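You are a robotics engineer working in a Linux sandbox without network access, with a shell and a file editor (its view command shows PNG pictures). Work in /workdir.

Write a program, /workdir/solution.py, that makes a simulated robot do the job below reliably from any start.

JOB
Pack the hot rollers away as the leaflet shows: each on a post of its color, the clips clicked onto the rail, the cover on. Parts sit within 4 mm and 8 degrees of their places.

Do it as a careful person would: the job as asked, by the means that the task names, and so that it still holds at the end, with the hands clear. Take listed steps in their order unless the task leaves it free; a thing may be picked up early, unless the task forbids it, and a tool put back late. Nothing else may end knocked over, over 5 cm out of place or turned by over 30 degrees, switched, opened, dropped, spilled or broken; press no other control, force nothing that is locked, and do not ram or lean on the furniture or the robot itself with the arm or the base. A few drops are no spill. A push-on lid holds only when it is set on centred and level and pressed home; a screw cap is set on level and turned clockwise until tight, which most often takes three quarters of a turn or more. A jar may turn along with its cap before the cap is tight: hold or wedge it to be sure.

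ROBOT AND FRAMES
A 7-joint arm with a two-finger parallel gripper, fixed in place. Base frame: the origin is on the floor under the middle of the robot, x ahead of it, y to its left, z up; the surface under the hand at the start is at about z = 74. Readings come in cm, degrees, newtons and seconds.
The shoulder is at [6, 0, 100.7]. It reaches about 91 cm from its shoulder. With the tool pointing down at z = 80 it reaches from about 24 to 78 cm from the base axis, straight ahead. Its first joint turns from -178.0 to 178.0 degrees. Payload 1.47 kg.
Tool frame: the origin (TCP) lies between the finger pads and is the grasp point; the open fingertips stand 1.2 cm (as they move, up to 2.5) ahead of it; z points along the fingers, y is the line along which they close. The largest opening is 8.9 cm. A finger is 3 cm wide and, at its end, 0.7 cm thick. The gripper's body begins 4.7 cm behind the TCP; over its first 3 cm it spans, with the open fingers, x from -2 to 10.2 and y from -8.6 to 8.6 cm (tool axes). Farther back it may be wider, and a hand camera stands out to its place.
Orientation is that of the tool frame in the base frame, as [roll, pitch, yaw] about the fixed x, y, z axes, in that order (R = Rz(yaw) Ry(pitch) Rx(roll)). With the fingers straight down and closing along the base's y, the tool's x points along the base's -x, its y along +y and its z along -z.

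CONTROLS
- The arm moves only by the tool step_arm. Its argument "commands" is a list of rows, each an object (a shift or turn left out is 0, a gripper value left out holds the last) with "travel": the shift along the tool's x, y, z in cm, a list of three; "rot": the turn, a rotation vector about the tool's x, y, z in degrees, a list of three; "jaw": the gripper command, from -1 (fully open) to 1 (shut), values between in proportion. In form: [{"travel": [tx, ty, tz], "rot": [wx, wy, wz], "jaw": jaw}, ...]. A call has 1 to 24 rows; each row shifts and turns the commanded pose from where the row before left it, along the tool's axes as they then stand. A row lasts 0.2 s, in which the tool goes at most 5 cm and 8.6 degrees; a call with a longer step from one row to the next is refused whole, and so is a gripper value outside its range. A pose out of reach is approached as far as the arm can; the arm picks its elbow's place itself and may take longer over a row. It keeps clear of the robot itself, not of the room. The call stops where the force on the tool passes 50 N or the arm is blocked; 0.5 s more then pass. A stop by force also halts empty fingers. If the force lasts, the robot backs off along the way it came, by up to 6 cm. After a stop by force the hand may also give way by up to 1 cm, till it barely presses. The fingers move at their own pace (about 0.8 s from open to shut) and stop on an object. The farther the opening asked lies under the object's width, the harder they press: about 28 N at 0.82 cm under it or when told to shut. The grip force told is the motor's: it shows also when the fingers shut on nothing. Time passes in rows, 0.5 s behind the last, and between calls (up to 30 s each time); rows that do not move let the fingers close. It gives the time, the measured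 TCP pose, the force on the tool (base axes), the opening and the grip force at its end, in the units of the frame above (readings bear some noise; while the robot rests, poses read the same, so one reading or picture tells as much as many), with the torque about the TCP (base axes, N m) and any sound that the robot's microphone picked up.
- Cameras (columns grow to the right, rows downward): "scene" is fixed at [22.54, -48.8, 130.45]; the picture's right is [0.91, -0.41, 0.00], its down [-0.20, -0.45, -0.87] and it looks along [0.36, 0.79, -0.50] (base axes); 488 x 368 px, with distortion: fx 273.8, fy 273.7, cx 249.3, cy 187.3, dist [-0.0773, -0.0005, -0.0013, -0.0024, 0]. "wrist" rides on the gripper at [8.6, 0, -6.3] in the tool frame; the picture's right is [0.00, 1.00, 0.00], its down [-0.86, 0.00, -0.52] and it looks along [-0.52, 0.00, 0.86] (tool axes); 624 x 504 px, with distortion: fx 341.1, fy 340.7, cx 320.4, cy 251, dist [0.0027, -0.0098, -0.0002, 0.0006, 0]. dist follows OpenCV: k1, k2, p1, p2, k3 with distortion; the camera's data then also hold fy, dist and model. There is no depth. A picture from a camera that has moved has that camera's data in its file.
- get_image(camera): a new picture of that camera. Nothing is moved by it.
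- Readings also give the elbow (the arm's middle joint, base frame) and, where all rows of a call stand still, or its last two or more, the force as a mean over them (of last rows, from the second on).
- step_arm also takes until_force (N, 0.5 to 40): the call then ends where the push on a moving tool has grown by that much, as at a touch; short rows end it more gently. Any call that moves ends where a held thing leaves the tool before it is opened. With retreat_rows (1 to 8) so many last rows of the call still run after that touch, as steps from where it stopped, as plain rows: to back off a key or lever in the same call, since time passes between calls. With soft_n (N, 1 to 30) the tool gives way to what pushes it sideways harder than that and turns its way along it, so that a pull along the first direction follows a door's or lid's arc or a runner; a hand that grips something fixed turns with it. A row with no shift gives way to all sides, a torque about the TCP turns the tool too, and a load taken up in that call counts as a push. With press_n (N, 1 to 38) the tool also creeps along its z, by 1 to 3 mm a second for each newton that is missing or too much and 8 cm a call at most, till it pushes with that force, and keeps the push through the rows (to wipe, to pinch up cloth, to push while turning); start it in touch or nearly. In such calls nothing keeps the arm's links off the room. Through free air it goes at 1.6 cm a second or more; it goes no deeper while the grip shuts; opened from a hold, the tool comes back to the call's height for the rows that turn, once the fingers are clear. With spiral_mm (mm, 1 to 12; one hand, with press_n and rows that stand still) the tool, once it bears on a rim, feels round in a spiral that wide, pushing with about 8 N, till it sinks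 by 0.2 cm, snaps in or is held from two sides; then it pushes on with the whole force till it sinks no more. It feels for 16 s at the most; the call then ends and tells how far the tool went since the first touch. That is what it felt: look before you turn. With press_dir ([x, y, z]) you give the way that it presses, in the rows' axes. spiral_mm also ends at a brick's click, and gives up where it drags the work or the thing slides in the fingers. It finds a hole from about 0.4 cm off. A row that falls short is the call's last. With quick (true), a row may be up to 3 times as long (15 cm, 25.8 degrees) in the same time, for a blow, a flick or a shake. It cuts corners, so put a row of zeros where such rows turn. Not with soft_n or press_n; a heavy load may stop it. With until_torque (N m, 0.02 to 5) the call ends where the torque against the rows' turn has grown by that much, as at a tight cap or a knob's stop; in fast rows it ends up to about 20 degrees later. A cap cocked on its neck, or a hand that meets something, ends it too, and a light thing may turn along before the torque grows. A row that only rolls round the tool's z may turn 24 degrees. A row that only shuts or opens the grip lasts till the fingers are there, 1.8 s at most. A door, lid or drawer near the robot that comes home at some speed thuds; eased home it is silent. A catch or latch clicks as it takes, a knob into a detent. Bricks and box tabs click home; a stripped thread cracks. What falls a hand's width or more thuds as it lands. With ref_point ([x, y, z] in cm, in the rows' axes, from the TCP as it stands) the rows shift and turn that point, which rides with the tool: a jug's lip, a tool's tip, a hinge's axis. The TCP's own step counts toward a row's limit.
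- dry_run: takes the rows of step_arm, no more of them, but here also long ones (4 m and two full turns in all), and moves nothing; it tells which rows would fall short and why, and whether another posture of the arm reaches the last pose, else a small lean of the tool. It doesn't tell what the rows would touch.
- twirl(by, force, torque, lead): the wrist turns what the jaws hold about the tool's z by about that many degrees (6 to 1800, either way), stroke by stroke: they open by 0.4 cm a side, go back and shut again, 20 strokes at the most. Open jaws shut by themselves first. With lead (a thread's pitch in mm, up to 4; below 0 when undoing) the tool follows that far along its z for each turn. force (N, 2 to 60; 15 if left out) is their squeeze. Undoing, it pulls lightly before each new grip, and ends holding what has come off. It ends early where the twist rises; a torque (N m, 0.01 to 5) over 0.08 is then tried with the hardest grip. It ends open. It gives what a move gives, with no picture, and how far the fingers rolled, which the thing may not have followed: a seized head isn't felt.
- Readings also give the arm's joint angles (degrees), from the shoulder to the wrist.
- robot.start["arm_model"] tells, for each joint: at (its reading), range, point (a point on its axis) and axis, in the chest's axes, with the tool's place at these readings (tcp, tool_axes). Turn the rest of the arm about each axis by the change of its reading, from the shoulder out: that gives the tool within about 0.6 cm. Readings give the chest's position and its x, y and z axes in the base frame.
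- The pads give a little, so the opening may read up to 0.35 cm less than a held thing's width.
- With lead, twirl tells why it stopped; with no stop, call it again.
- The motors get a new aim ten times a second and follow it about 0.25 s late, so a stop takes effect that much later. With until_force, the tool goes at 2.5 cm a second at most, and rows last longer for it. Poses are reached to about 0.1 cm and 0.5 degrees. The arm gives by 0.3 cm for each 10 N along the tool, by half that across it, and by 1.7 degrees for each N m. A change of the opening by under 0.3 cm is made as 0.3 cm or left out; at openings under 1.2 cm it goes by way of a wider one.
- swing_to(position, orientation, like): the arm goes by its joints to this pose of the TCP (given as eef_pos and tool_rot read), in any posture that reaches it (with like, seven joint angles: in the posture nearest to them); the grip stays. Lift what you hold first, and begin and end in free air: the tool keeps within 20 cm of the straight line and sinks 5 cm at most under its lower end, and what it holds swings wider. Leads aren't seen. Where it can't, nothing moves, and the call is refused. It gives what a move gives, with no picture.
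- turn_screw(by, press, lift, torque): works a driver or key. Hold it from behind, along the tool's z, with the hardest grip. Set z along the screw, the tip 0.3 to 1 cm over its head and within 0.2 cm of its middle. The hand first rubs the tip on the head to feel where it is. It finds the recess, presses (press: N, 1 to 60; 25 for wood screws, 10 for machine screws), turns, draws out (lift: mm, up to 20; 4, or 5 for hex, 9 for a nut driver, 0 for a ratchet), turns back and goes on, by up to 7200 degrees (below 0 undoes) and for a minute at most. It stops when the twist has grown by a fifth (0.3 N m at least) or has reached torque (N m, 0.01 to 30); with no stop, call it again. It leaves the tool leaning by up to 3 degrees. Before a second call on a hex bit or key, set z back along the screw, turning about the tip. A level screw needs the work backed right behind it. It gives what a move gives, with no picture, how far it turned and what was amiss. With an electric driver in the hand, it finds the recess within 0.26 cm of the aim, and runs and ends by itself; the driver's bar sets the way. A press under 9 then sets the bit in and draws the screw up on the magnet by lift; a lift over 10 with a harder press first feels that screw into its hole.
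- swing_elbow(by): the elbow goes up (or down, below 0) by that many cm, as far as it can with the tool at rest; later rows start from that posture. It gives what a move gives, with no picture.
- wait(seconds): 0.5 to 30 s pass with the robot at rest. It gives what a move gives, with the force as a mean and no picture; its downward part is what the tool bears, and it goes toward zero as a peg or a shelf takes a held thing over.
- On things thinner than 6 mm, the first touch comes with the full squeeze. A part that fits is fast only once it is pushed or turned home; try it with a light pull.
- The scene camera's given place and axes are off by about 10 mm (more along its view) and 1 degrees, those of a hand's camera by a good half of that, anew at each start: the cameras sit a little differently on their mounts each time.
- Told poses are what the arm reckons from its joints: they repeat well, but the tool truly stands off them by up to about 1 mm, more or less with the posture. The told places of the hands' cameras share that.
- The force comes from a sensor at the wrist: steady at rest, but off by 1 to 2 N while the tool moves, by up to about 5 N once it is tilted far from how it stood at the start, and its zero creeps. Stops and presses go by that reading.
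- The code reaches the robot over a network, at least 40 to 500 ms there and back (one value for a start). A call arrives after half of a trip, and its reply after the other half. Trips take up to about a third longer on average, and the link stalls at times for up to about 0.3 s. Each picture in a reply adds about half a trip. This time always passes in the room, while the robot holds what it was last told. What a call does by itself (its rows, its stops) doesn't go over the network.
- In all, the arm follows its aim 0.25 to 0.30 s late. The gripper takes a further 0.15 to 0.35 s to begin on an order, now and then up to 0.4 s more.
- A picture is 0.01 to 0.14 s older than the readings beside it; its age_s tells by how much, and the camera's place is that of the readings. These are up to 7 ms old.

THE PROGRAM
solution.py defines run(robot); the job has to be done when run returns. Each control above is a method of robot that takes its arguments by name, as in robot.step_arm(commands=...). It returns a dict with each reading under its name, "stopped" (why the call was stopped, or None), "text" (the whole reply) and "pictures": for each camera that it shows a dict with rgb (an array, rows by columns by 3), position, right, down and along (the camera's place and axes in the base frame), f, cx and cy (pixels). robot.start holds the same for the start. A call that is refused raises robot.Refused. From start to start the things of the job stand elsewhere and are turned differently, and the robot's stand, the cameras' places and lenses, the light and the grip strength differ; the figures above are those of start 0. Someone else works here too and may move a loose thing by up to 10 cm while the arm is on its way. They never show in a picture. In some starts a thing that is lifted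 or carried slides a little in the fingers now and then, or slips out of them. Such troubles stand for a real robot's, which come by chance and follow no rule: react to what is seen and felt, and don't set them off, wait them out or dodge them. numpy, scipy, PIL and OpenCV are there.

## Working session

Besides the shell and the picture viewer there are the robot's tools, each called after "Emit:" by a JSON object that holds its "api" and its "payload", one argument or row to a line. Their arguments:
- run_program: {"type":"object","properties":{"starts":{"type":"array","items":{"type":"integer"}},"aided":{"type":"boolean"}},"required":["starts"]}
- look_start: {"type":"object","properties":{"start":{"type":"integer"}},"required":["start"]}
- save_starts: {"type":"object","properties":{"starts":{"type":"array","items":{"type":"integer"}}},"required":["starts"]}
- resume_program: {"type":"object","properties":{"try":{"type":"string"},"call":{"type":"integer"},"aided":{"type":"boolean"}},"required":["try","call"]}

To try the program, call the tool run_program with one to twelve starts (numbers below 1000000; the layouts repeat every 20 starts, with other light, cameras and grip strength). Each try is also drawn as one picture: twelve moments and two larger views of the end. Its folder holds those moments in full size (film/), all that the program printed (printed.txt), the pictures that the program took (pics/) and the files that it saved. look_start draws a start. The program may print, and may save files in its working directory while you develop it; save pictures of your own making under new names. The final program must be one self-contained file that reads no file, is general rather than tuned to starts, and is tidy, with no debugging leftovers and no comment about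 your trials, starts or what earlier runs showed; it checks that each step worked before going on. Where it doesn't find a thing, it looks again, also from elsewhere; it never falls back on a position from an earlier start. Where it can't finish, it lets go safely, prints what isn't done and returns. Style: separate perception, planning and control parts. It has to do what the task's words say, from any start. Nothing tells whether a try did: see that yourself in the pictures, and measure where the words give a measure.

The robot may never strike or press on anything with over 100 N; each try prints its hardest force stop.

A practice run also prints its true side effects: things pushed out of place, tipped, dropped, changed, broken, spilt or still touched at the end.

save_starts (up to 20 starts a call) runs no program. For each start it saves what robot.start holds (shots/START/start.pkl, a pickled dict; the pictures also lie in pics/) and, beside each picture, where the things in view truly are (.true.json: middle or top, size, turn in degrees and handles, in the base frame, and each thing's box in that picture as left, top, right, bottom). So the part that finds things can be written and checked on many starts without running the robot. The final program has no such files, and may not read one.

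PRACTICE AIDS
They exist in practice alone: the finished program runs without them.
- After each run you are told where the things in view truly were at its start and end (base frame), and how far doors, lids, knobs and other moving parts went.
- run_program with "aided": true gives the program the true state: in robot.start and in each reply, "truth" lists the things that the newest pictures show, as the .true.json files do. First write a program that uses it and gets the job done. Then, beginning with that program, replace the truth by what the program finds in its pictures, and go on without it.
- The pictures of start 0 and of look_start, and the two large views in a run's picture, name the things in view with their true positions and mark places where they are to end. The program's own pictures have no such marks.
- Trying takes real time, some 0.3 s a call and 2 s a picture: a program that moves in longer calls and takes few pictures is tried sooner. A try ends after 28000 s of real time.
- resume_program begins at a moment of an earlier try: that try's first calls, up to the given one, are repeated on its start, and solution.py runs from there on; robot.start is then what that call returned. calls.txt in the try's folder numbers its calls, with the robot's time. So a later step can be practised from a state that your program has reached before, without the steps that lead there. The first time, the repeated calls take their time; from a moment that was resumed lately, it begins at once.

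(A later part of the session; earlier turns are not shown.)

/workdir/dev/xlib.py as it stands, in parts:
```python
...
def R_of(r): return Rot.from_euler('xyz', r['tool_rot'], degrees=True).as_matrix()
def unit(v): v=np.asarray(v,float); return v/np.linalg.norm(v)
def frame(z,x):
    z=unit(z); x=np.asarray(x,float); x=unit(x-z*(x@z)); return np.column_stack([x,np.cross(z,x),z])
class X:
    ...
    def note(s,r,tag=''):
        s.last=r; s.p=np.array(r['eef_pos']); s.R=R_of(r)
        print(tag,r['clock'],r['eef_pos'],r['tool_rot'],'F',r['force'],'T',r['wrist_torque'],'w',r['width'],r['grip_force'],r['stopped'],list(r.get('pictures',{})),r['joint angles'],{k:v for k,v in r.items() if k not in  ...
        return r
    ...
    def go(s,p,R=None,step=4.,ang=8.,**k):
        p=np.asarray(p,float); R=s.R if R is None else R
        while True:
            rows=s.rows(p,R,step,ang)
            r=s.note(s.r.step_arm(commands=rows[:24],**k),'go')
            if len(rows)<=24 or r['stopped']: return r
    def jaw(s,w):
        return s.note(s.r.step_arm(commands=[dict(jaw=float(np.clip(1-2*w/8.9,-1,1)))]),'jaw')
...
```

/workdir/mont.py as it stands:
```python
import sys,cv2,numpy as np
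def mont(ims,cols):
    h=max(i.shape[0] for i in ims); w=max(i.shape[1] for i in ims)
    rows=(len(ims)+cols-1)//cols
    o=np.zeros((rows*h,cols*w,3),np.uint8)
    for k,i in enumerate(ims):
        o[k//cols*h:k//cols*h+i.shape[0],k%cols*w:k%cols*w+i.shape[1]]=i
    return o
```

Emit:
{"api": "run_program", "payload": {
  "starts": [2]
}}

```text
start 2: the program ran to its end; ended at 137 s after 113 calls; force stops 0; side effects: none; picture: runs/003_start2/film.png
truly, at the start (base frame, cm): large purple roller middle [54.0, -56.3, 78.0], turned 165.0 degrees; large purple roller middle [50.6, -48.3, 78.0], turned -96.0 degrees; medium teal roller middle [37.4, -41.9, 78.0], turned -132.0 degrees; medium teal roller middle [45.2, -40.7, 78.0], turned -86.0 degrees; small pink roller middle [25.1, -48.6, 78.0], turned 69.0 degrees; small pink roller middle [30.2, -30.9, 78.0], turned -110.0 degrees; small pink roller middle [57.9, -44.7, 78.0], turned -102.0 degrees; clear cover middle [44.3, 14.9, 79.8], turned 180.0 degrees; claw clip middle [28.7, -15.7, 75.8], turned 32.0 degrees; claw clip middle [26.6, -59.2, 75.3], turned -91.0 degrees; claw clip middle [31.6, -55.4, 75.8], turned -152.0 degrees; claw clip middle [47.1, -56.2, 75.8], turned -45.0 degrees; claw clip middle [32.1, -47.0, 75.8], turned 154.0 degrees; claw clip middle [24.7, -33.9, 75.8], turned 145.0 degrees; claw clip middle [27.3, -22.1, 75.8], turned 94.0 degrees; roller heater middle [44.0, -19.0, 79.1], turned -90.0 degrees
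truly, at the end (base frame, cm): large purple roller middle [54.0, -56.3, 78.0], turned 165.0 degrees; large purple roller middle [50.6, -48.3, 78.0], turned -96.0 degrees; medium teal roller middle [37.4, -41.9, 78.0], turned -132.0 degrees; medium teal roller middle [45.2, -40.7, 78.0], turned -86.0 degrees; small pink roller middle [25.1, -48.6, 78.0], turned 69.0 degrees; small pink roller middle [30.2, -30.9, 78.0], turned -110.0 degrees; small pink roller middle [57.9, -44.7, 78.0], turned -102.0 degrees; clear cover middle [44.3, 14.9, 79.8], turned 180.0 degrees; claw clip middle [28.7, -15.7, 75.8], turned 32.0 degrees; claw clip middle [26.6, -59.2, 75.3], turned -91.0 degrees; claw clip middle [31.6, -55.4, 75.8], turned -152.0 degrees; claw clip middle [47.1, -56.2, 75.8], turned -45.0 degrees; claw clip middle [32.1, -47.0, 75.8], turned 154.0 degrees; claw clip middle [24.7, -33.9, 75.8], turned 145.0 degrees; claw clip middle [27.3, -22.1, 75.8], turned 94.0 degrees; roller heater middle [44.0, -19.0, 79.1], turned -90.0 degrees
.88 0.1 None [] [-83.8, -67.9, 66.9, 131.9, 69.3, 99.8, 50.2] {"joints allow a turn about the tool's z of": [130.0, -250.0]}
 118.9 [44.19, 10.68, 93.26] [-179.6, 13.8, -89.8] F [-0.1, 0.4, -0.3] T [-0.05, -0.03, -0.01] w 8.88 0.0 None [] [-83.8, -67.9, 66.9, 132.0, 69.3, 99.7, 50.2] {'mean force': [-0.11, 0.5, -0.34]}
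k3 [47.80654021 14.921524   90.54504542]
go 122.2 [47.84, 14.87, 93.26] [-179.9, -25.3, 179.8] F [-0.3, 0.3, -0.4] T [-0.04, -0.03, 0.01] w 8.88 0.3 None [] [-107.5, -76.7, 75.6, 93.5, 63.0, 125.8, 150.5] {"joints allow a turn about the tool's z of": [30.0, -360.0]}
go 123.1 [47.77, 14.98, 90.49] [179.9, -25.4, 180.0] F [-0.1, 0.6, -0.3] T [-0.07, -0.01, 0.04] w 8.88 0.1 None [] [-106.5, -78.7, 77.7, 96.0, 64.8, 123.5, 150.3] {"joints allow a turn about the tool's z of": [30.0, -360.0]}
 125.5 [47.77, 14.98, 90.51] [179.9, -25.4, 180.0] F [-0.1, 0.3, 0.0] T [-0.05, -0.02, 0.02] w 8.88 0.0 None [] [-106.5, -78.6, 77.7, 96.0, 64.8, 123.5, 150.3] {'mean force': [0.05, 0.31, -0.03]}
go 127.8 [30.07, -0.1, 105.04] [179.9, 0.1, -179.8] F [-0.2, 0.2, -0.6] T [-0.03, -0.03, 0.0] w 8.88 0.0 None [] [-86.2, -80.1, 36.5, 136.3, 40.4, 115.1, 120.6] {"joints allow a turn about the tool's z of": [90.0, -40.0]}
go 129.8 [44.08, -19.0, 99.93] [179.8, -0.2, -179.8] F [-0.2, 0.5, -0.6] T [-0.08, -0.05, -0.01] w 8.88 0.0 None [] [-122.2, -55.9, 67.4, 117.3, 49.8, 91.7, 112.7] {"joints allow a turn about the tool's z of": [70.0, -320.0]}
jaw 131.3 [44.06, -19.0, 99.91] [179.9, -0.1, -179.8] F [-0.1, 0.1, -0.4] T [-0.02, -0.03, 0.0] w 6.01 0.1 None [] [-122.0, -56.0, 67.3, 117.5, 49.9, 91.6, 112.7] {'mean force': [-0.13, 0.08, -0.42], "joints allow a turn about the tool's z of": [70.0, -320.0]}
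jaw 133.0 [44.06, -19.0, 99.91] [179.9, -0.1, -179.8] F [-0.2, 0.1, -0.5] T [-0.01, -0.04, 0.0] w 4.0 0.1 None [] [-122.0, -56.0, 67.3, 117.5, 49.9, 91.6, 112.7] {'mean force': [-0.18, 0.07, -0.43], "joints allow a turn about the tool's z of": [70.0, -320.0]}
jaw 134.8 [44.06, -19.0, 99.91] [179.9, -0.1, -179.8] F [-0.2, 0.1, -0.4] T [-0.01, -0.04, 0.0] w 2.27 0.0 None [] [-122.0, -56.1, 67.3, 117.5, 49.9, 91.6, 112.7] {'mean force': [-0.17, 0.08, -0.41], "joints allow a turn about the tool's z of": [70.0, -320.0]}
jaw 136.5 [44.06, -19.0, 99.91] [179.9, -0.1, -179.8] F [-0.2, 0.1, -0.2] T [-0.02, -0.04, 0.0] w 0.0 22.5 None [] [-122.0, -56.1, 67.3, 117.5, 49.9, 91.6, 112.7] {'mean force': [-0.16, 0.09, -0.37], "joints allow a turn about the tool's z of": [70.0, -320.0]}
```

```bash
cd /workdir; python3 -c "
import pickle,cv2
from mont import *
l=pickle.load(open('runs/003_start2/log.pkl','rb'))
d={t:r['pictures']['wrist']['rgb'][...,::-1].copy() for t,r in l if t}
for t in d: cv2.putText(d[t],t,(5,20),0,0.7,(0,255,255),2)
cv2.imwrite('v/a.png',mont([d[k] for k in ['h2','h3','h5','h7','h8','h9']],3))
cv2.imwrite('v/b.png',mont([d[k] for k in ['c0','c1','c2','c3','r0','r1']],3))
cv2.imwrite('v/c.png',mont([d[k] for k in ['k0','k1','k2','k3','w2.3','w0']],3))
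"
```

```text
(no output)
```

View /workdir/v/a.png

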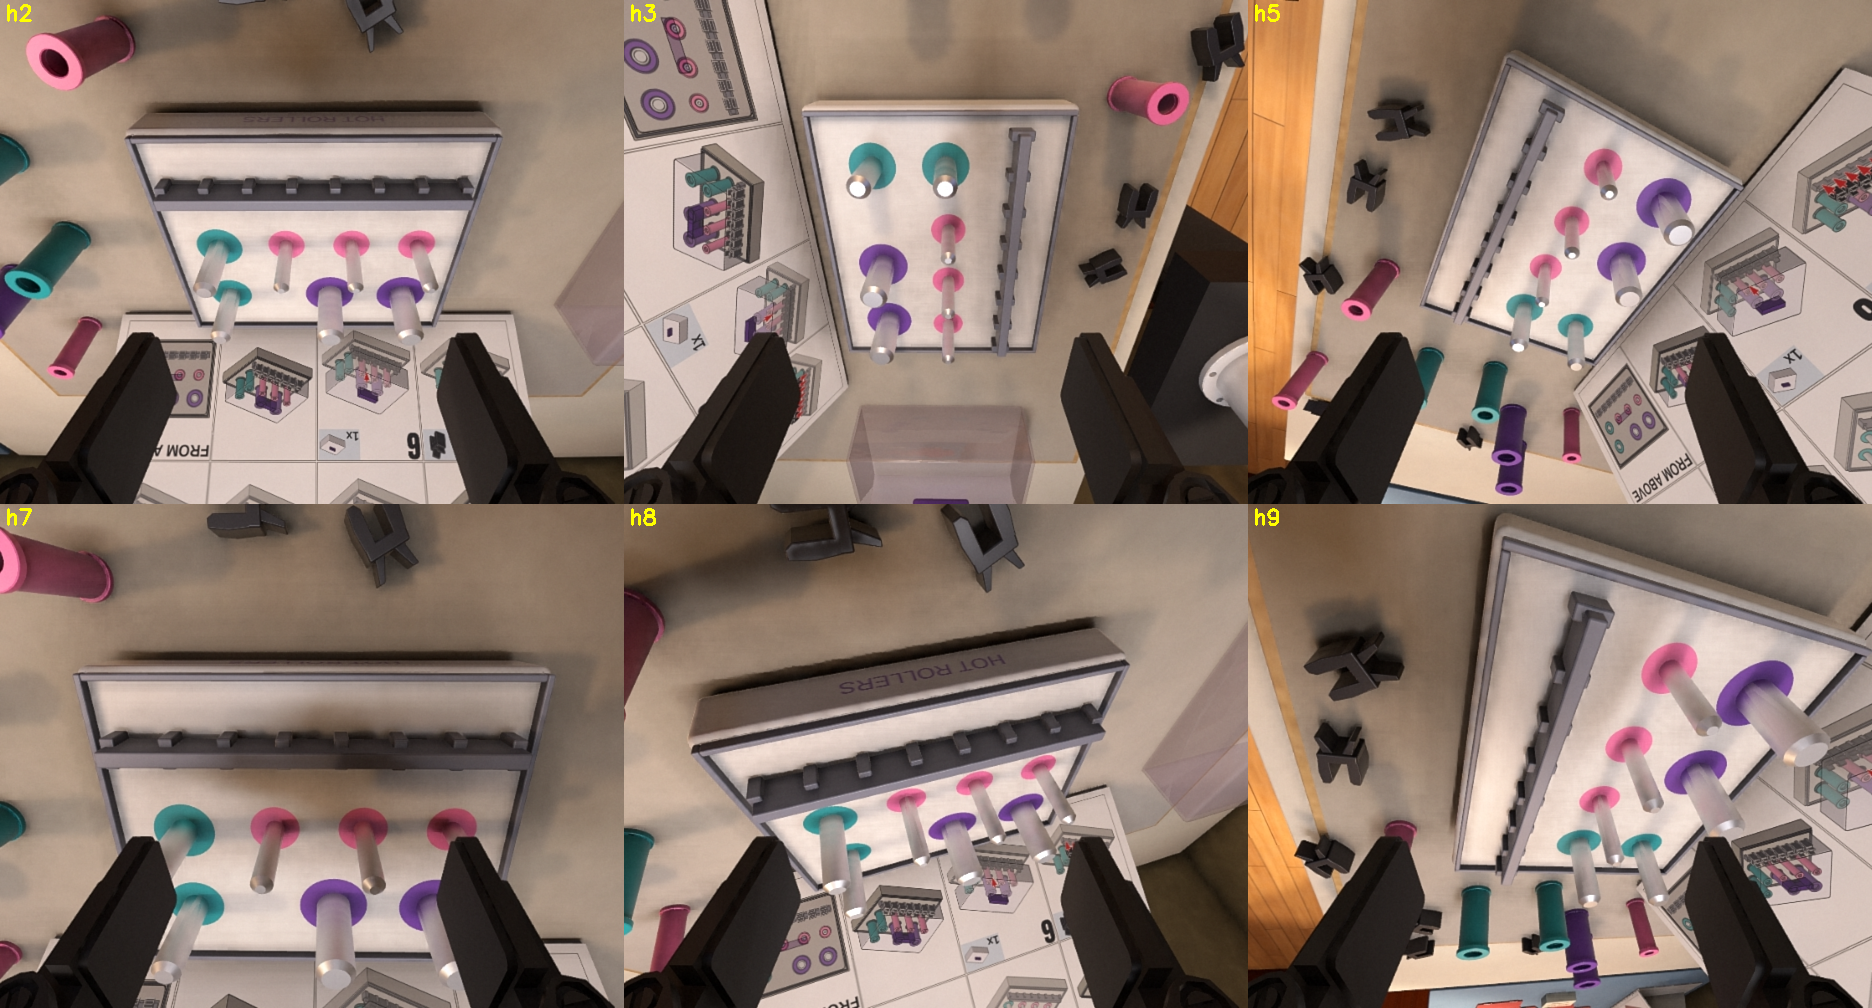

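View /workdir/v/b.png

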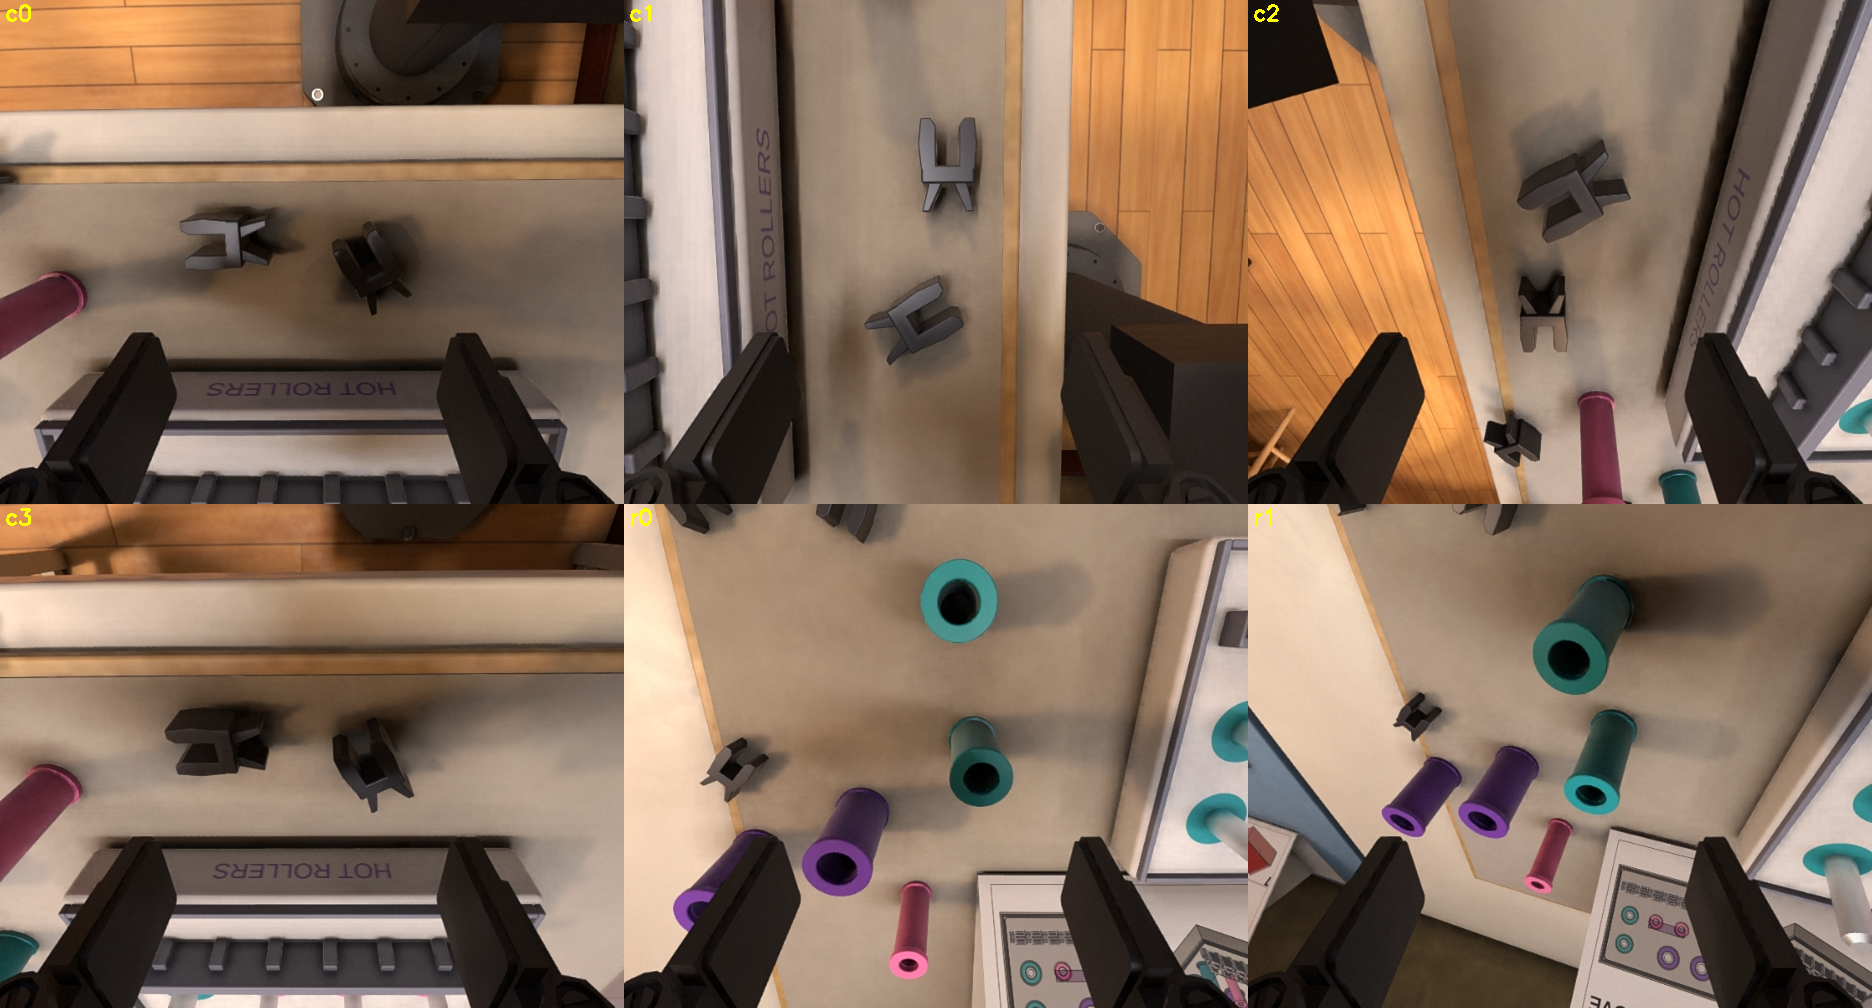

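View /workdir/v/c.png

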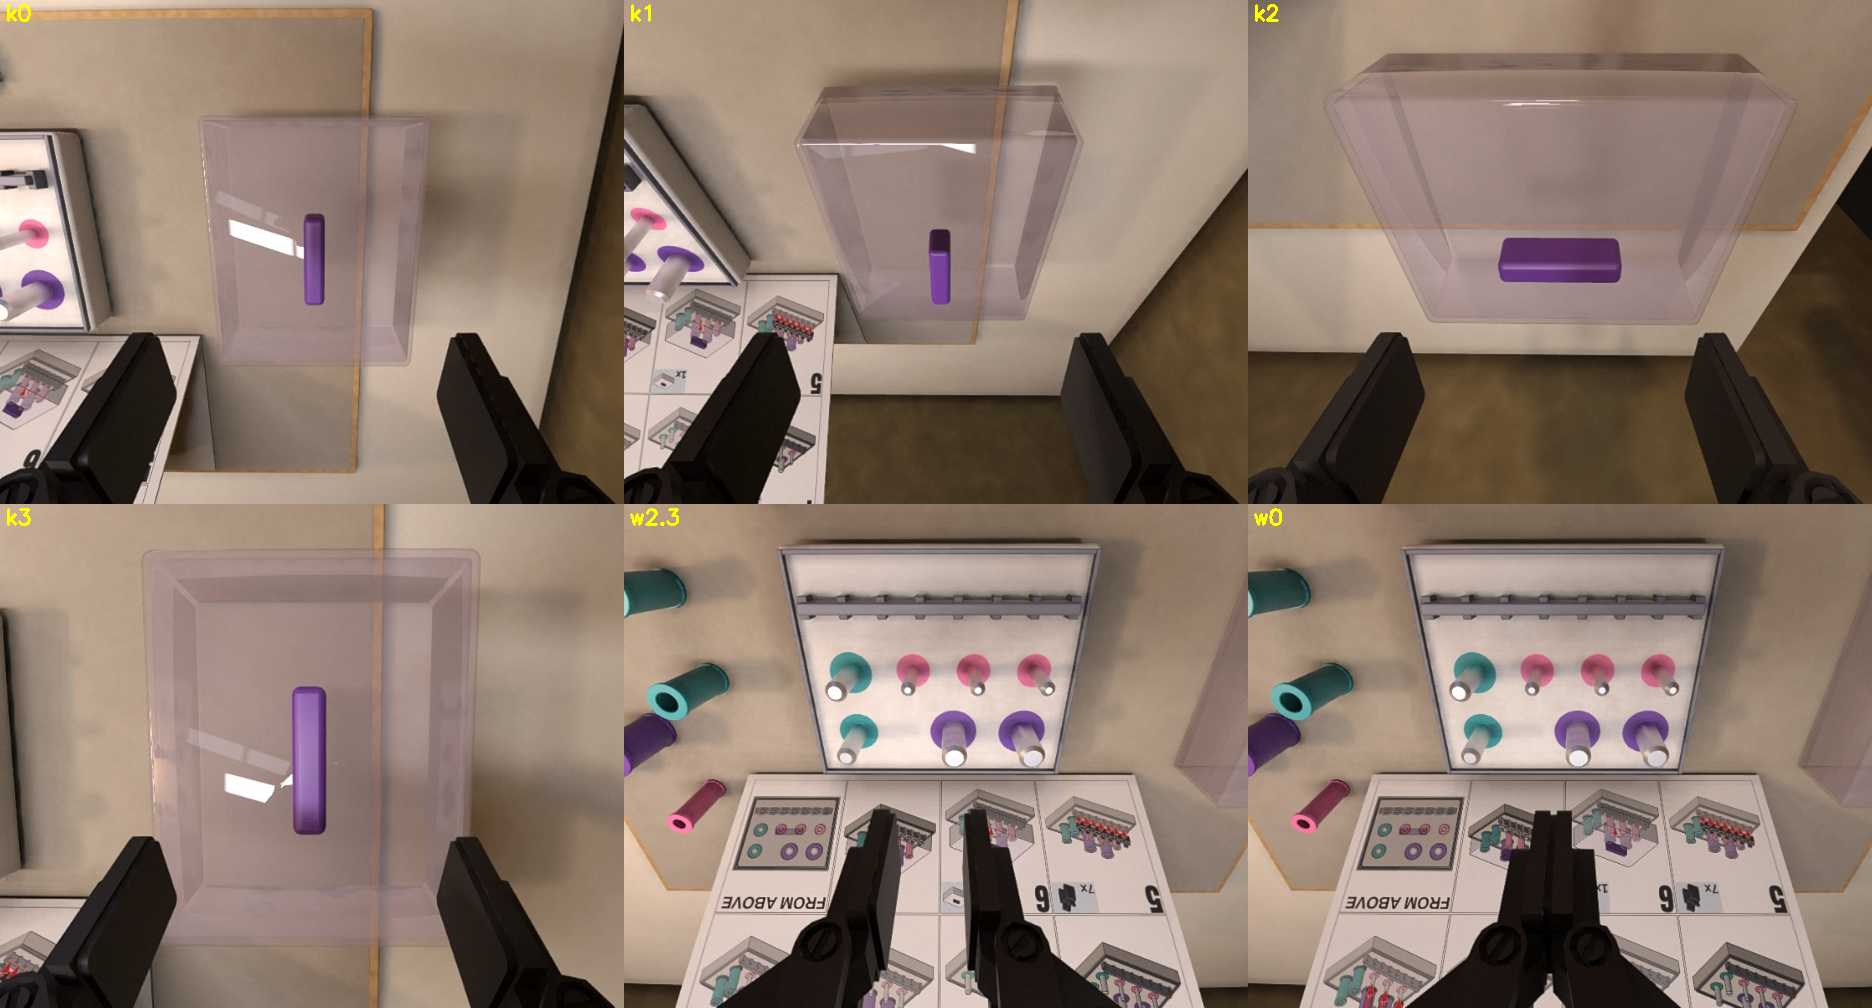

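```bash
cd /workdir
cat > dev/ba0.py <<'E'
import sys,pickle,cv2,numpy as np
sys.path.insert(0,'dev'); sys.path.insert(0,'.')
from xlib import *
from scipy.optimize import least_squares
from scipy.ndimage import map_coordinates
L=pickle.load(open('runs/003_start2/log.pkl','rb'))
P={t:r['pictures']['wrist'] for t,r in L if t}
for t,r in L:
    if t and t[0] in 'hk':
        s=r['state']; R=R_of(s); c=P[t]
        print(t,(R.T@(c['position']-s['eef_pos'])).round(3),(R.T@c['along']).round(4),(R.T@c['right']).round(4))
def cam(c,d):
    C=np.column_stack([c['right'],c['down'],c['along']]); U,_,V=np.linalg.svd(C); C=U@V
    return c['position']+C@d[:3], C@Rot.from_rotvec(d[3:6]).as_matrix()
def proj(c,d,X):
    o,C=cam(c,d); q=(X-o)@C; x=q[...,0]/q[...,2]; y=q[...,1]/q[...,2]; k1,k2,p1,p2,_=c['dist']; r=x*x+y*y; g=1+k1*r+k2*r*r
    return np.stack([c['f']*(x*g+2*p1*x*y+p2*(r+2*x*x))+c['cx'],c['fy']*(y*g+p1*(r+2*y*y)+2*p2*x*y)+c['cy']],-1)
HR=Rot.from_euler('z',-90,degrees=True).as_matrix(); H0=np.array([44,-19,0.])
W=lambda X:X@HR.T+H0
discs=np.array([[7.5,-.4,1.7],[7.5,5.2,1.7],[2.3,-.4,1.35],[-2.7,-.4,1.35],[-7.7,-.4,1.35],[-1.1,5.2,2.05],[-7.3,5.2,2.05]])
pr=np.array([.75,.75,.5,.5,.5,1,1])
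views=['h%d'%i for i in range(10)]
a=np.linspace(0,2*np.pi,48,endpoint=False); circ=np.stack([np.cos(a),np.sin(a),0*a],1)
def pts(x):
    D=x[7:].reshape(7,3); return np.stack([W(np.array([d[0],d[1],x[6]])+d[2]*circ) for d in D])
def sat(c):
    f=c['rgb'].astype(np.float32); w=np.median(f[f.min(2)>150],0); f=f/w; return (f.max(2)-f.min(2))/(f.max(2)+.1)
S={t:sat(P[t]) for t in views}
x=np.r_[np.zeros(6),78.,discs.ravel()]
for it,rng in enumerate([16,12,8,5,3,2,2]):
    obs=[]
    for t in views:
        c=P[t]; X=pts(x); uv=proj(c,x,X); tg=np.roll(uv,-1,1)-np.roll(uv,1,1); n=np.stack([tg[...,1],-tg[...,0]],-1); n/=np.linalg.norm(n,axis=-1,keepdims=True)
        n*=np.sign(((uv-uv.mean(1,keepdims=True))*n).sum(-1))[...,None]
        s=np.arange(-rng,rng+.01,.25); q=uv[...,None,:]+s[:,None]*n[...,None,:]
        v=lambda o:map_coordinates(S[t],[q[...,1]+o*n[...,1:2],q[...,0]+o*n[...,0:1]],order=1)
        g=v(-1)-v(1); k=g.argmax(-1); gm=g.max(-1); wv=np.clip(g-.6*gm[...,None],0,None)*(abs(s-s[k][...,None])<2); off=(wv*s).sum(-1)/(wv.sum(-1)+1e-9)
        o,_=cam(c,x); ok=gm>.15
        for d,r in zip(x[7:].reshape(7,3),pr):
            for z in np.linspace(x[6],83.3,14):
                p=X+(o-X)*((z-x[6])/(o[2]-x[6])); ok&=np.linalg.norm((p-W(np.array([d[0],d[1],0])))[...,:2],axis=-1)>r+.15
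        obs.append((t,ok,(uv+off[...,None]*n)[ok],n[ok]))
    def res(x):
        X=pts(x); return np.concatenate([((proj(P[t],x,X[ok])-u)*n).sum(-1) for t,ok,u,n in obs])
    r=least_squares(res,x,loss='soft_l1',f_scale=.5,x_scale='jac'); x=r.x
    print(it,len(r.fun),np.median(abs(r.fun)),x[:3].round(3),np.degrees(x[3:6]).round(2),x[6].round(3))
print(x[7:].reshape(7,3).round(3))
for t,ok,u,n in obs:
    e=((proj(P[t],x,pts(x)[ok])-u)*n).sum(-1); m=abs(e)<2; print(t,np.linalg.lstsq(n[m],e[m],rcond=None)[0].round(2),np.median(abs(e)).round(2))
np.save('dev/cal2.npy',x)
E
python3 dev/ba0.py
```

```text
h0 [ 8.673e+00  8.000e-03 -6.252e+00] [-5.162e-01 -7.000e-04  8.564e-01] [-5.e-04  1.e+00  5.e-04]
h1 [ 8.653 -0.031 -6.249] [-5.164e-01 -4.000e-04  8.563e-01] [0.e+00 1.e+00 4.e-04]
h2 [ 8.671 -0.049 -6.249] [-5.166e-01 -3.000e-04  8.562e-01] [-5.e-04  1.e+00  0.e+00]
h3 [ 8.631  0.057 -6.265] [-0.5167  0.0011  0.8562] [-0.0011  1.     -0.002 ]
h4 [ 8.599  0.035 -6.273] [-0.516   0.0015  0.8566] [ 8.0e-04  1.0e+00 -1.3e-03]
h5 [ 8.623 -0.069 -6.249] [-0.5166 -0.0011  0.8562] [-1.300e-03  9.999e-01  6.000e-04]
h6 [ 8.611 -0.065 -6.232] [-0.5171 -0.0009  0.8559] [-1.2e-03  1.0e+00  3.0e-04]
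h7 [ 8.675 -0.045 -6.237] [-5.164e-01  1.000e-04  8.565e-01] [-2.e-04  1.e+00 -2.e-04]
h8 [ 8.687 -0.041 -6.264] [-5.165e-01 -6.000e-04  8.563e-01] [-1.2e-03  1.0e+00 -2.0e-04]
h9 [ 8.626 -0.047 -6.251] [-0.5171 -0.0027  0.8559] [-8.0e-04  1.0e+00  2.6e-03]
k0 [ 8.657 -0.042 -6.206] [-5.155e-01  6.000e-04  8.568e-01] [-0.001   1.     -0.0012]
k1 [ 8.68  -0.029 -6.291] [-0.5155  0.0011  0.8569] [ 6.e-04  1.e+00 -8.e-04]
k2 [ 8.643  0.041 -6.232] [-5.169e-01  6.000e-04  8.560e-01] [-4.e-04  1.e+00 -1.e-03]
k3 [ 8.644 -0.019 -6.268] [-5.156e-01  5.000e-04  8.567e-01] [ 1.e-04  1.e+00 -5.e-04]
0 2461 0.5537937536663882 [ 0.569 -0.034 -0.367] [ 0.79 -0.33  0.06] 78.494
1 2593 0.12306928638899066 [ 0.628 -0.042 -0.278] [ 0.83 -0.42  0.14] 78.448
2 2606 0.12378969065710767 [ 0.627 -0.042 -0.279] [ 0.83 -0.42  0.13] 78.448
3 2606 0.12415628268447976 [ 0.627 -0.042 -0.279] [ 0.83 -0.42  0.13] 78.448
4 2601 0.12294389556015013 [ 0.627 -0.04  -0.277] [ 0.84 -0.42  0.12] 78.448
5 2600 0.12310078233174769 [ 0.627 -0.04  -0.276] [ 0.84 -0.42  0.12] 78.448
6 2600 0.12309965935205142 [ 0.627 -0.04  -0.276] [ 0.84 -0.42  0.12] 78.448
[[ 7.378 -0.486  1.707]
 [ 7.39   4.905  1.705]
 [ 2.186 -0.673  1.38 ]
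 [-2.804 -0.661  1.381]
 [-7.799 -0.652  1.382]
 [-1.201  4.925  2.064]
 [-7.396  4.937  2.065]]
h0 [-0.01  0.12] 0.09
h1 [ 0.09 -0.11] 0.1
h2 [0.23 0.08] 0.14
h3 [-0.08 -0.24] 0.16
h4 [-0.14 -0.09] 0.15
h5 [0.01 0.04] 0.07
h6 [-0.19  0.09] 0.16
h7 [0.17 0.09] 0.16
h8 [ 0.13 -0.15] 0.15
h9 [-0.11  0.1 ] 0.11
```

```bash
cd /workdir; cat > dev/meas.py <<'E'
import sys,pickle,cv2,numpy as np
sys.path.insert(0,'dev'); sys.path.insert(0,'.')
from xlib import *
from mont import mont
from scipy.optimize import least_squares
L=pickle.load(open('runs/003_start2/log.pkl','rb'))
P={t:r['pictures']['wrist'] for t,r in L if t}
cal=np.load('dev/cal2.npy')
def cam(c,d=cal):
    C=np.column_stack([c['right'],c['down'],c['along']]); U,_,V=np.linalg.svd(C); C=U@V
    return c['position']+C@d[:3], C@Rot.from_rotvec(d[3:6]).as_matrix()
def proj(c,X,d=cal):
    o,C=cam(c,d); q=(X-o)@C; x=q[...,0]/q[...,2]; y=q[...,1]/q[...,2]; k1,k2,p1,p2,_=c['dist']; r=x*x+y*y; g=1+k1*r+k2*r*r
    return np.stack([c['f']*(x*g+2*p1*x*y+p2*(r+2*x*x))+c['cx'],c['fy']*(y*g+p1*(r+2*y*y)+2*p2*x*y)+c['cy']],-1)
HR=Rot.from_euler('z',-90.1,degrees=True).as_matrix(); H0=np.array([44.02,-19,0.])
W=lambda X:np.asarray(X,float)@HR.T+H0
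def ortho(c,f,ur,vr,s=100,gam=.6,grid=.5):
    u=np.arange(ur[0],ur[1],1/s); v=np.arange(vr[1],vr[0],-1/s); U,V=np.meshgrid(u,v); X=f(U,V); uv=proj(c,X).astype(np.float32)
    im=cv2.remap(c['rgb'][...,::-1],uv[...,0],uv[...,1],cv2.INTER_CUBIC); im=(255*(im/255.)**gam).astype(np.uint8)
    for a in np.arange(np.ceil(ur[0]/grid)*grid,ur[1],grid):
        for b in np.arange(np.ceil(vr[0]/grid)*grid,vr[1],grid):
            cv2.circle(im,(int(round((a-ur[0])*s)),int(round((vr[1]-b)*s))),1,(0,255,255),-1)
        cv2.putText(im,'%g'%a,(int((a-ur[0])*s)-8,12),0,.35,(0,0,255))
    for b in np.arange(np.ceil(vr[0]/grid)*grid,vr[1],grid): cv2.putText(im,'%g'%b,(0,int((vr[1]-b)*s)+4),0,.35,(0,0,255))
    return im
E
cat > dev/m1.py <<'E'
from meas import *
def clipf(c,yaw,z):
    R=Rot.from_euler('z',yaw,degrees=True).as_matrix()
    return lambda U,V:np.stack([U,V,0*U+z],-1)@R.T+[c[0],c[1],0]
ims=[ortho(P[t],clipf(c,y,76.7),(-2.5,2.5),(-2,2),120) for t,c,y in [('c1',(27.3,-22.1),94),('c1',(28.7,-15.7),32),('c0',(27.3,-22.1),94),('c3',(27.3,-22.1),94),('c2',(28.7,-15.7),32),('c2',(27.3,-22.1),94)]]
cv2.imwrite('v/a.png',mont(ims,3))
ims=[ortho(P[t],lambda U,V:W(np.stack([U,0*U+y,V],-1)),(-11,1),(78,82),120) for t,y in [('h8',-5.8),('h7',-5.8),('h2',-5.8)]]
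ims.append(ortho(P['h1'],lambda U,V:W(np.stack([U,V,0*U+80.5],-1)),(-11,1),(-7.3,-3.3),120))
cv2.imwrite('v/b.png',mont(ims,1))
E
python3 dev/m1.py
```

```text
(no output)
```

View /workdir/v/a.png

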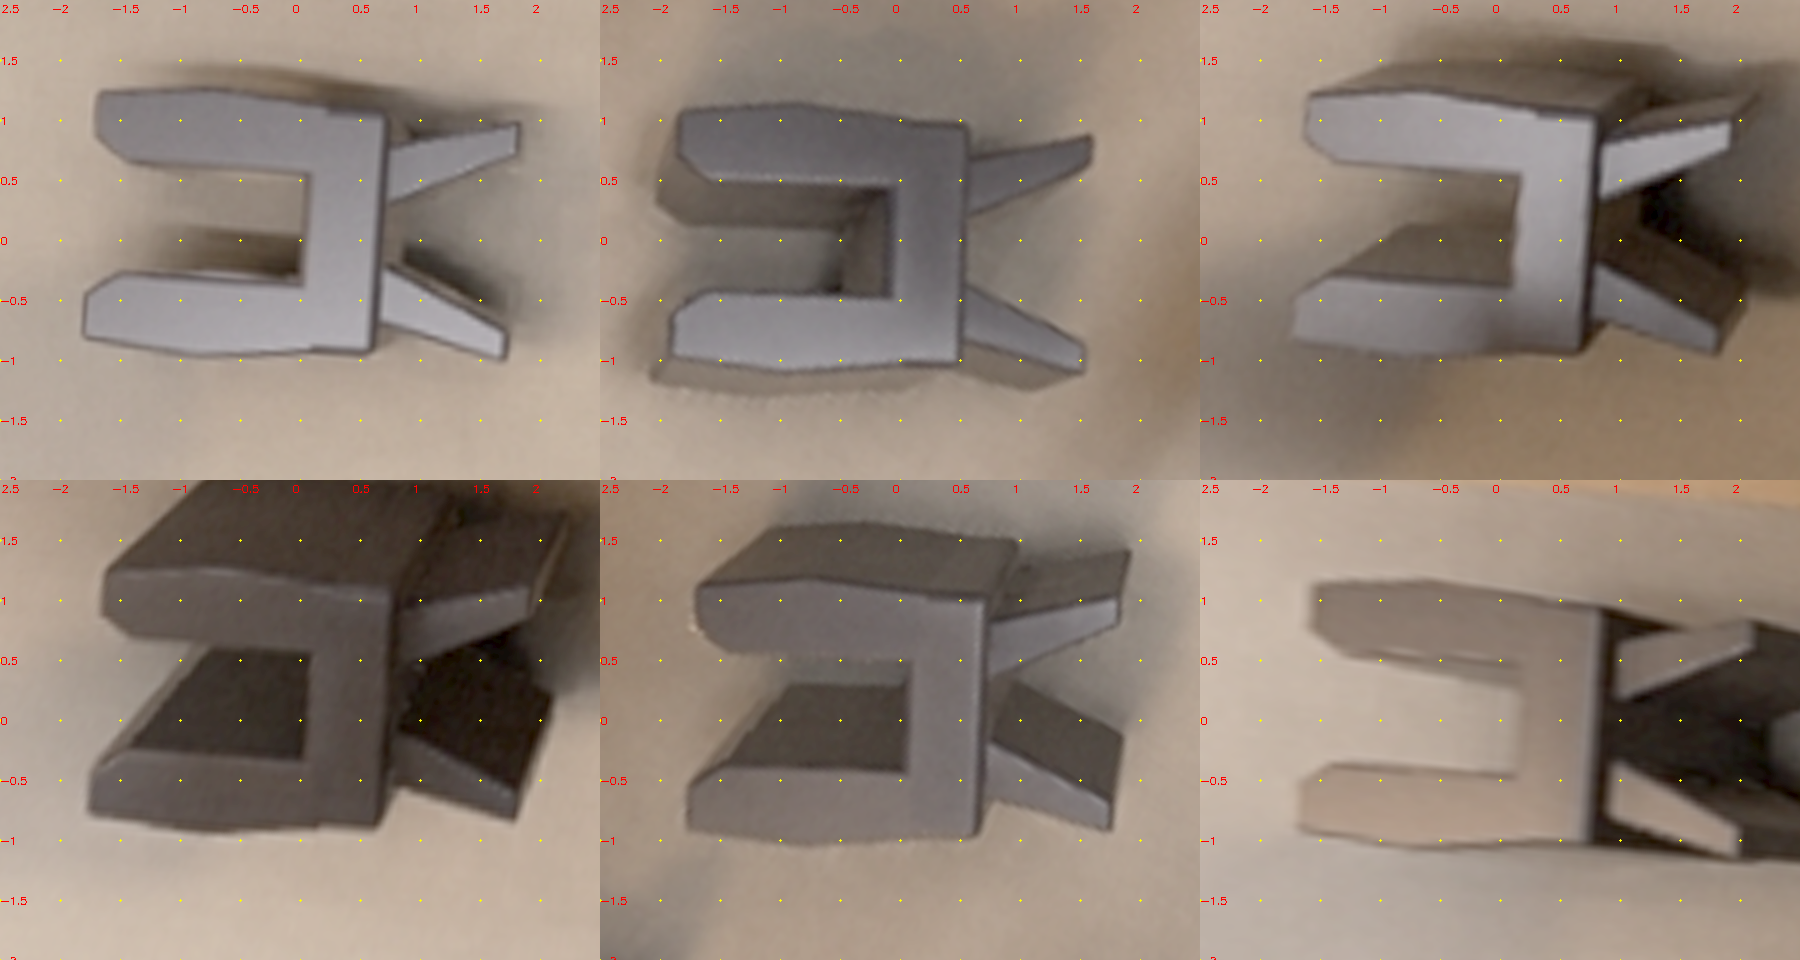

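View /workdir/v/b.png

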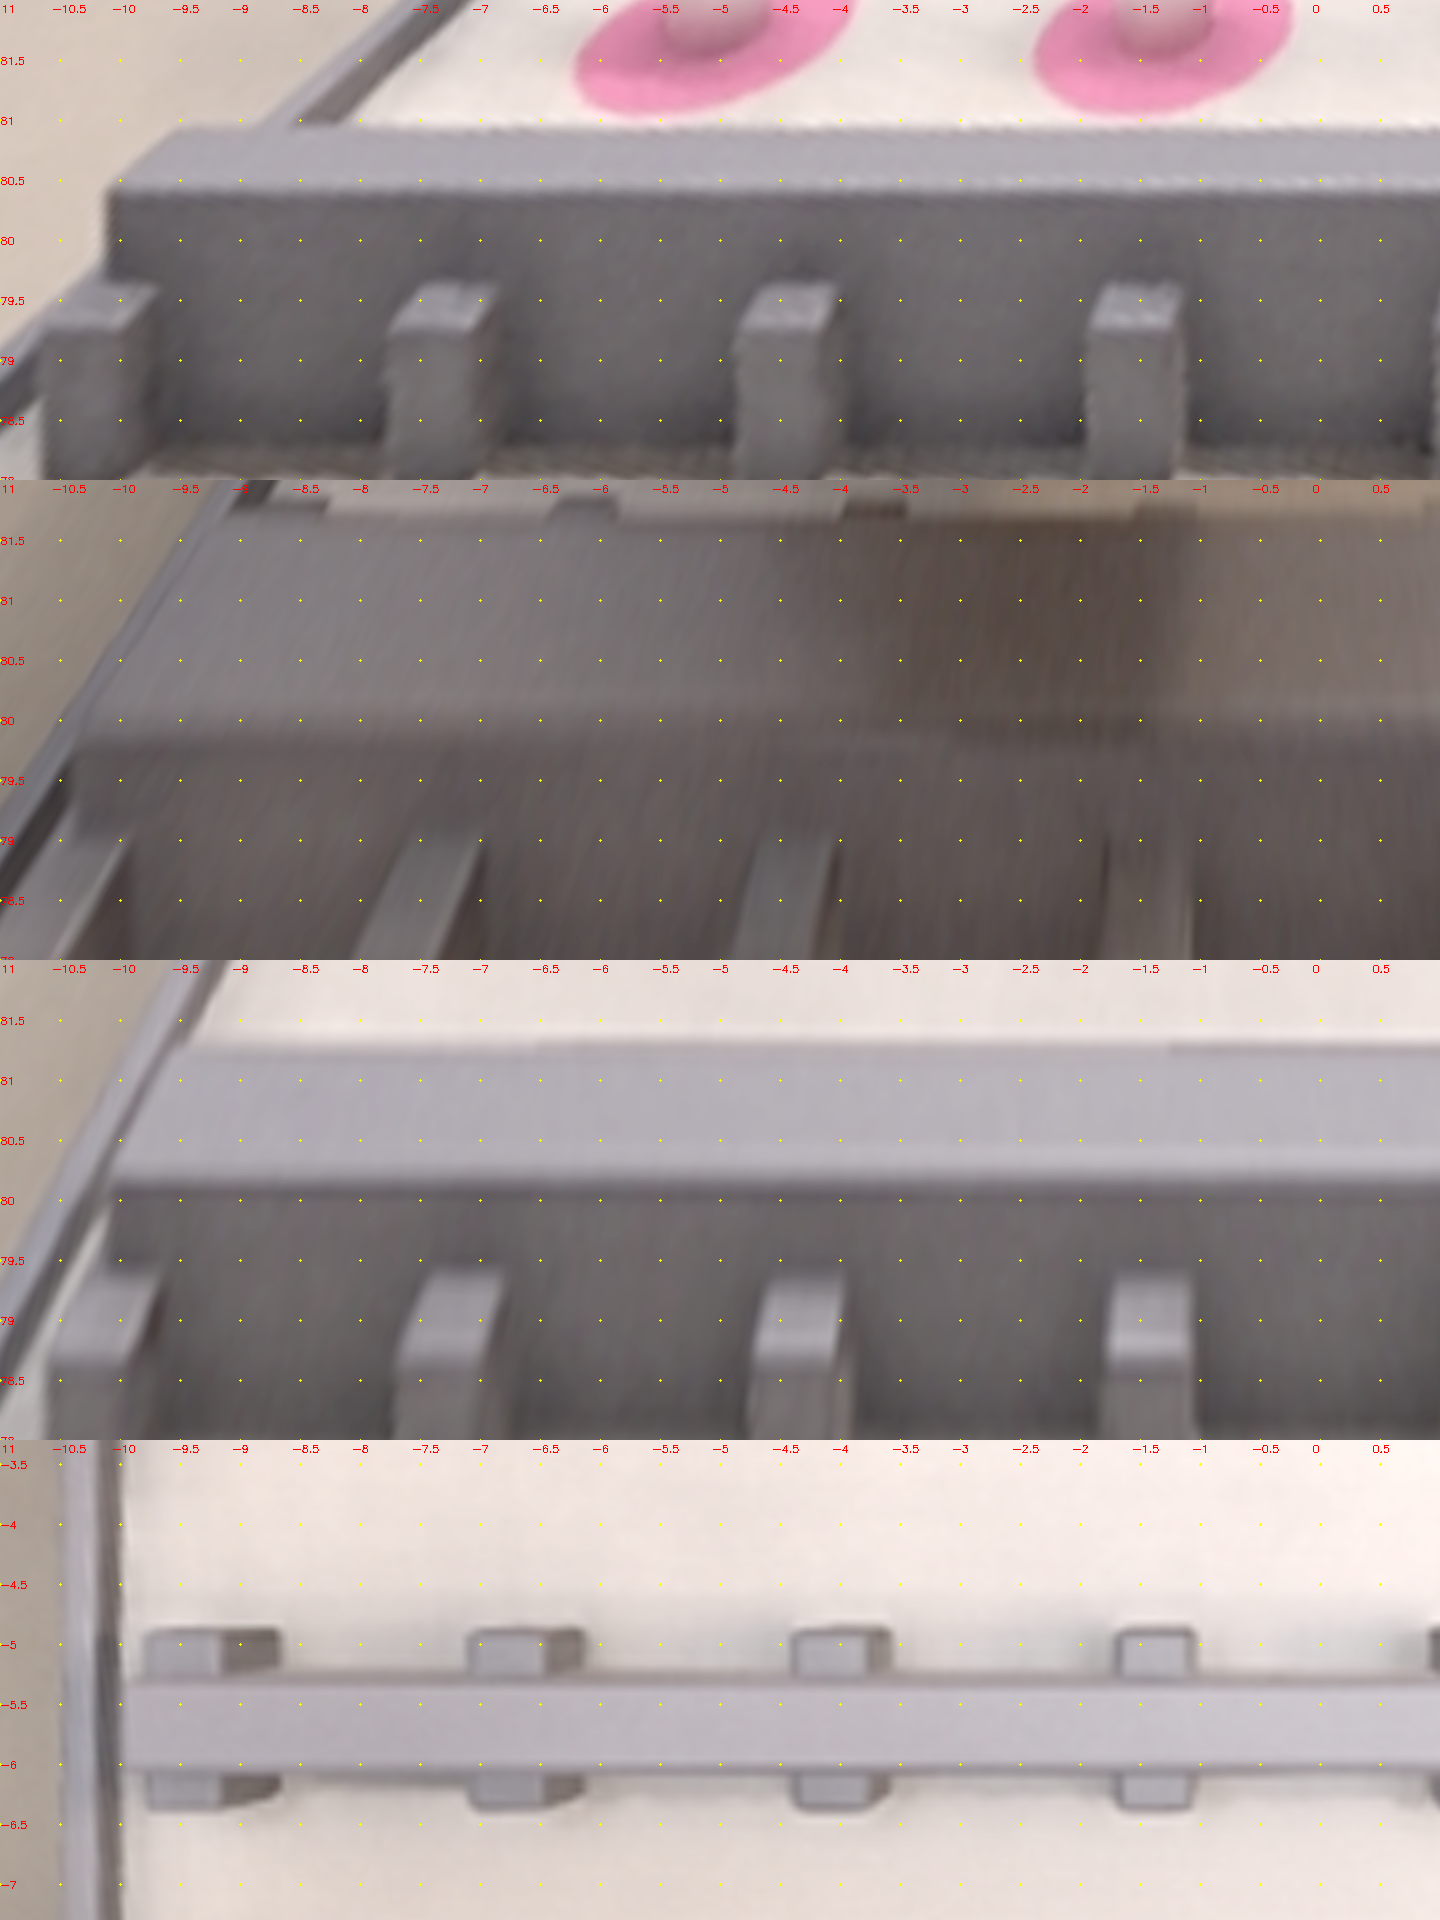

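```bash
cd /workdir
cat > dev/e3.py <<'E'
def run(robot):
    x=X(robot)
    c=robot.start['pictures']['scene']; o=c['position']; A=c['along']
    h=unit([A[0],A[1],0]); r=c['right']
    p=o+h*32; p[2]=108
    def pic(tag,cam='scene'):
        x.note(robot.wait(seconds=0.5)); x.pic(cam,tag); x.log[-1][1]['state']=x.last
    x.go(p,frame([0,0,-1],-r)); pic('side')
    x.go(p,frame([0,0,-1],-h)); pic('front')
    x.jaw(2.3); pic('front2')
    x.go(p,frame([0,0,-1],-r)); pic('side2')
    x.go(p,frame([0,0,-1],r-h)); x.go(p,frame([0,0,-1],r)); pic('side3')
    x.jaw(8.9)
    x.note(robot.swing_to(position=[30,-10,125],orientation=list(Rot.from_matrix(frame([-.3,-1,0.2],[0,0,-1])).as_euler('xyz',degrees=True))),'swing')
    pic('up','wrist')
    x.note(robot.swing_to(position=[25,-20,125],orientation=list(Rot.from_matrix(frame([-1,-.3,0.2],[0,0,-1])).as_euler('xyz',degrees=True))),'swing')
    pic('up2','wrist')
    print(robot.dry_run(commands=[dict(travel=[0,0,60])]))
    x.pic('scene')
E
cat dev/xlib.py dev/e3.py > solution.py
```

```text
(no output)
```

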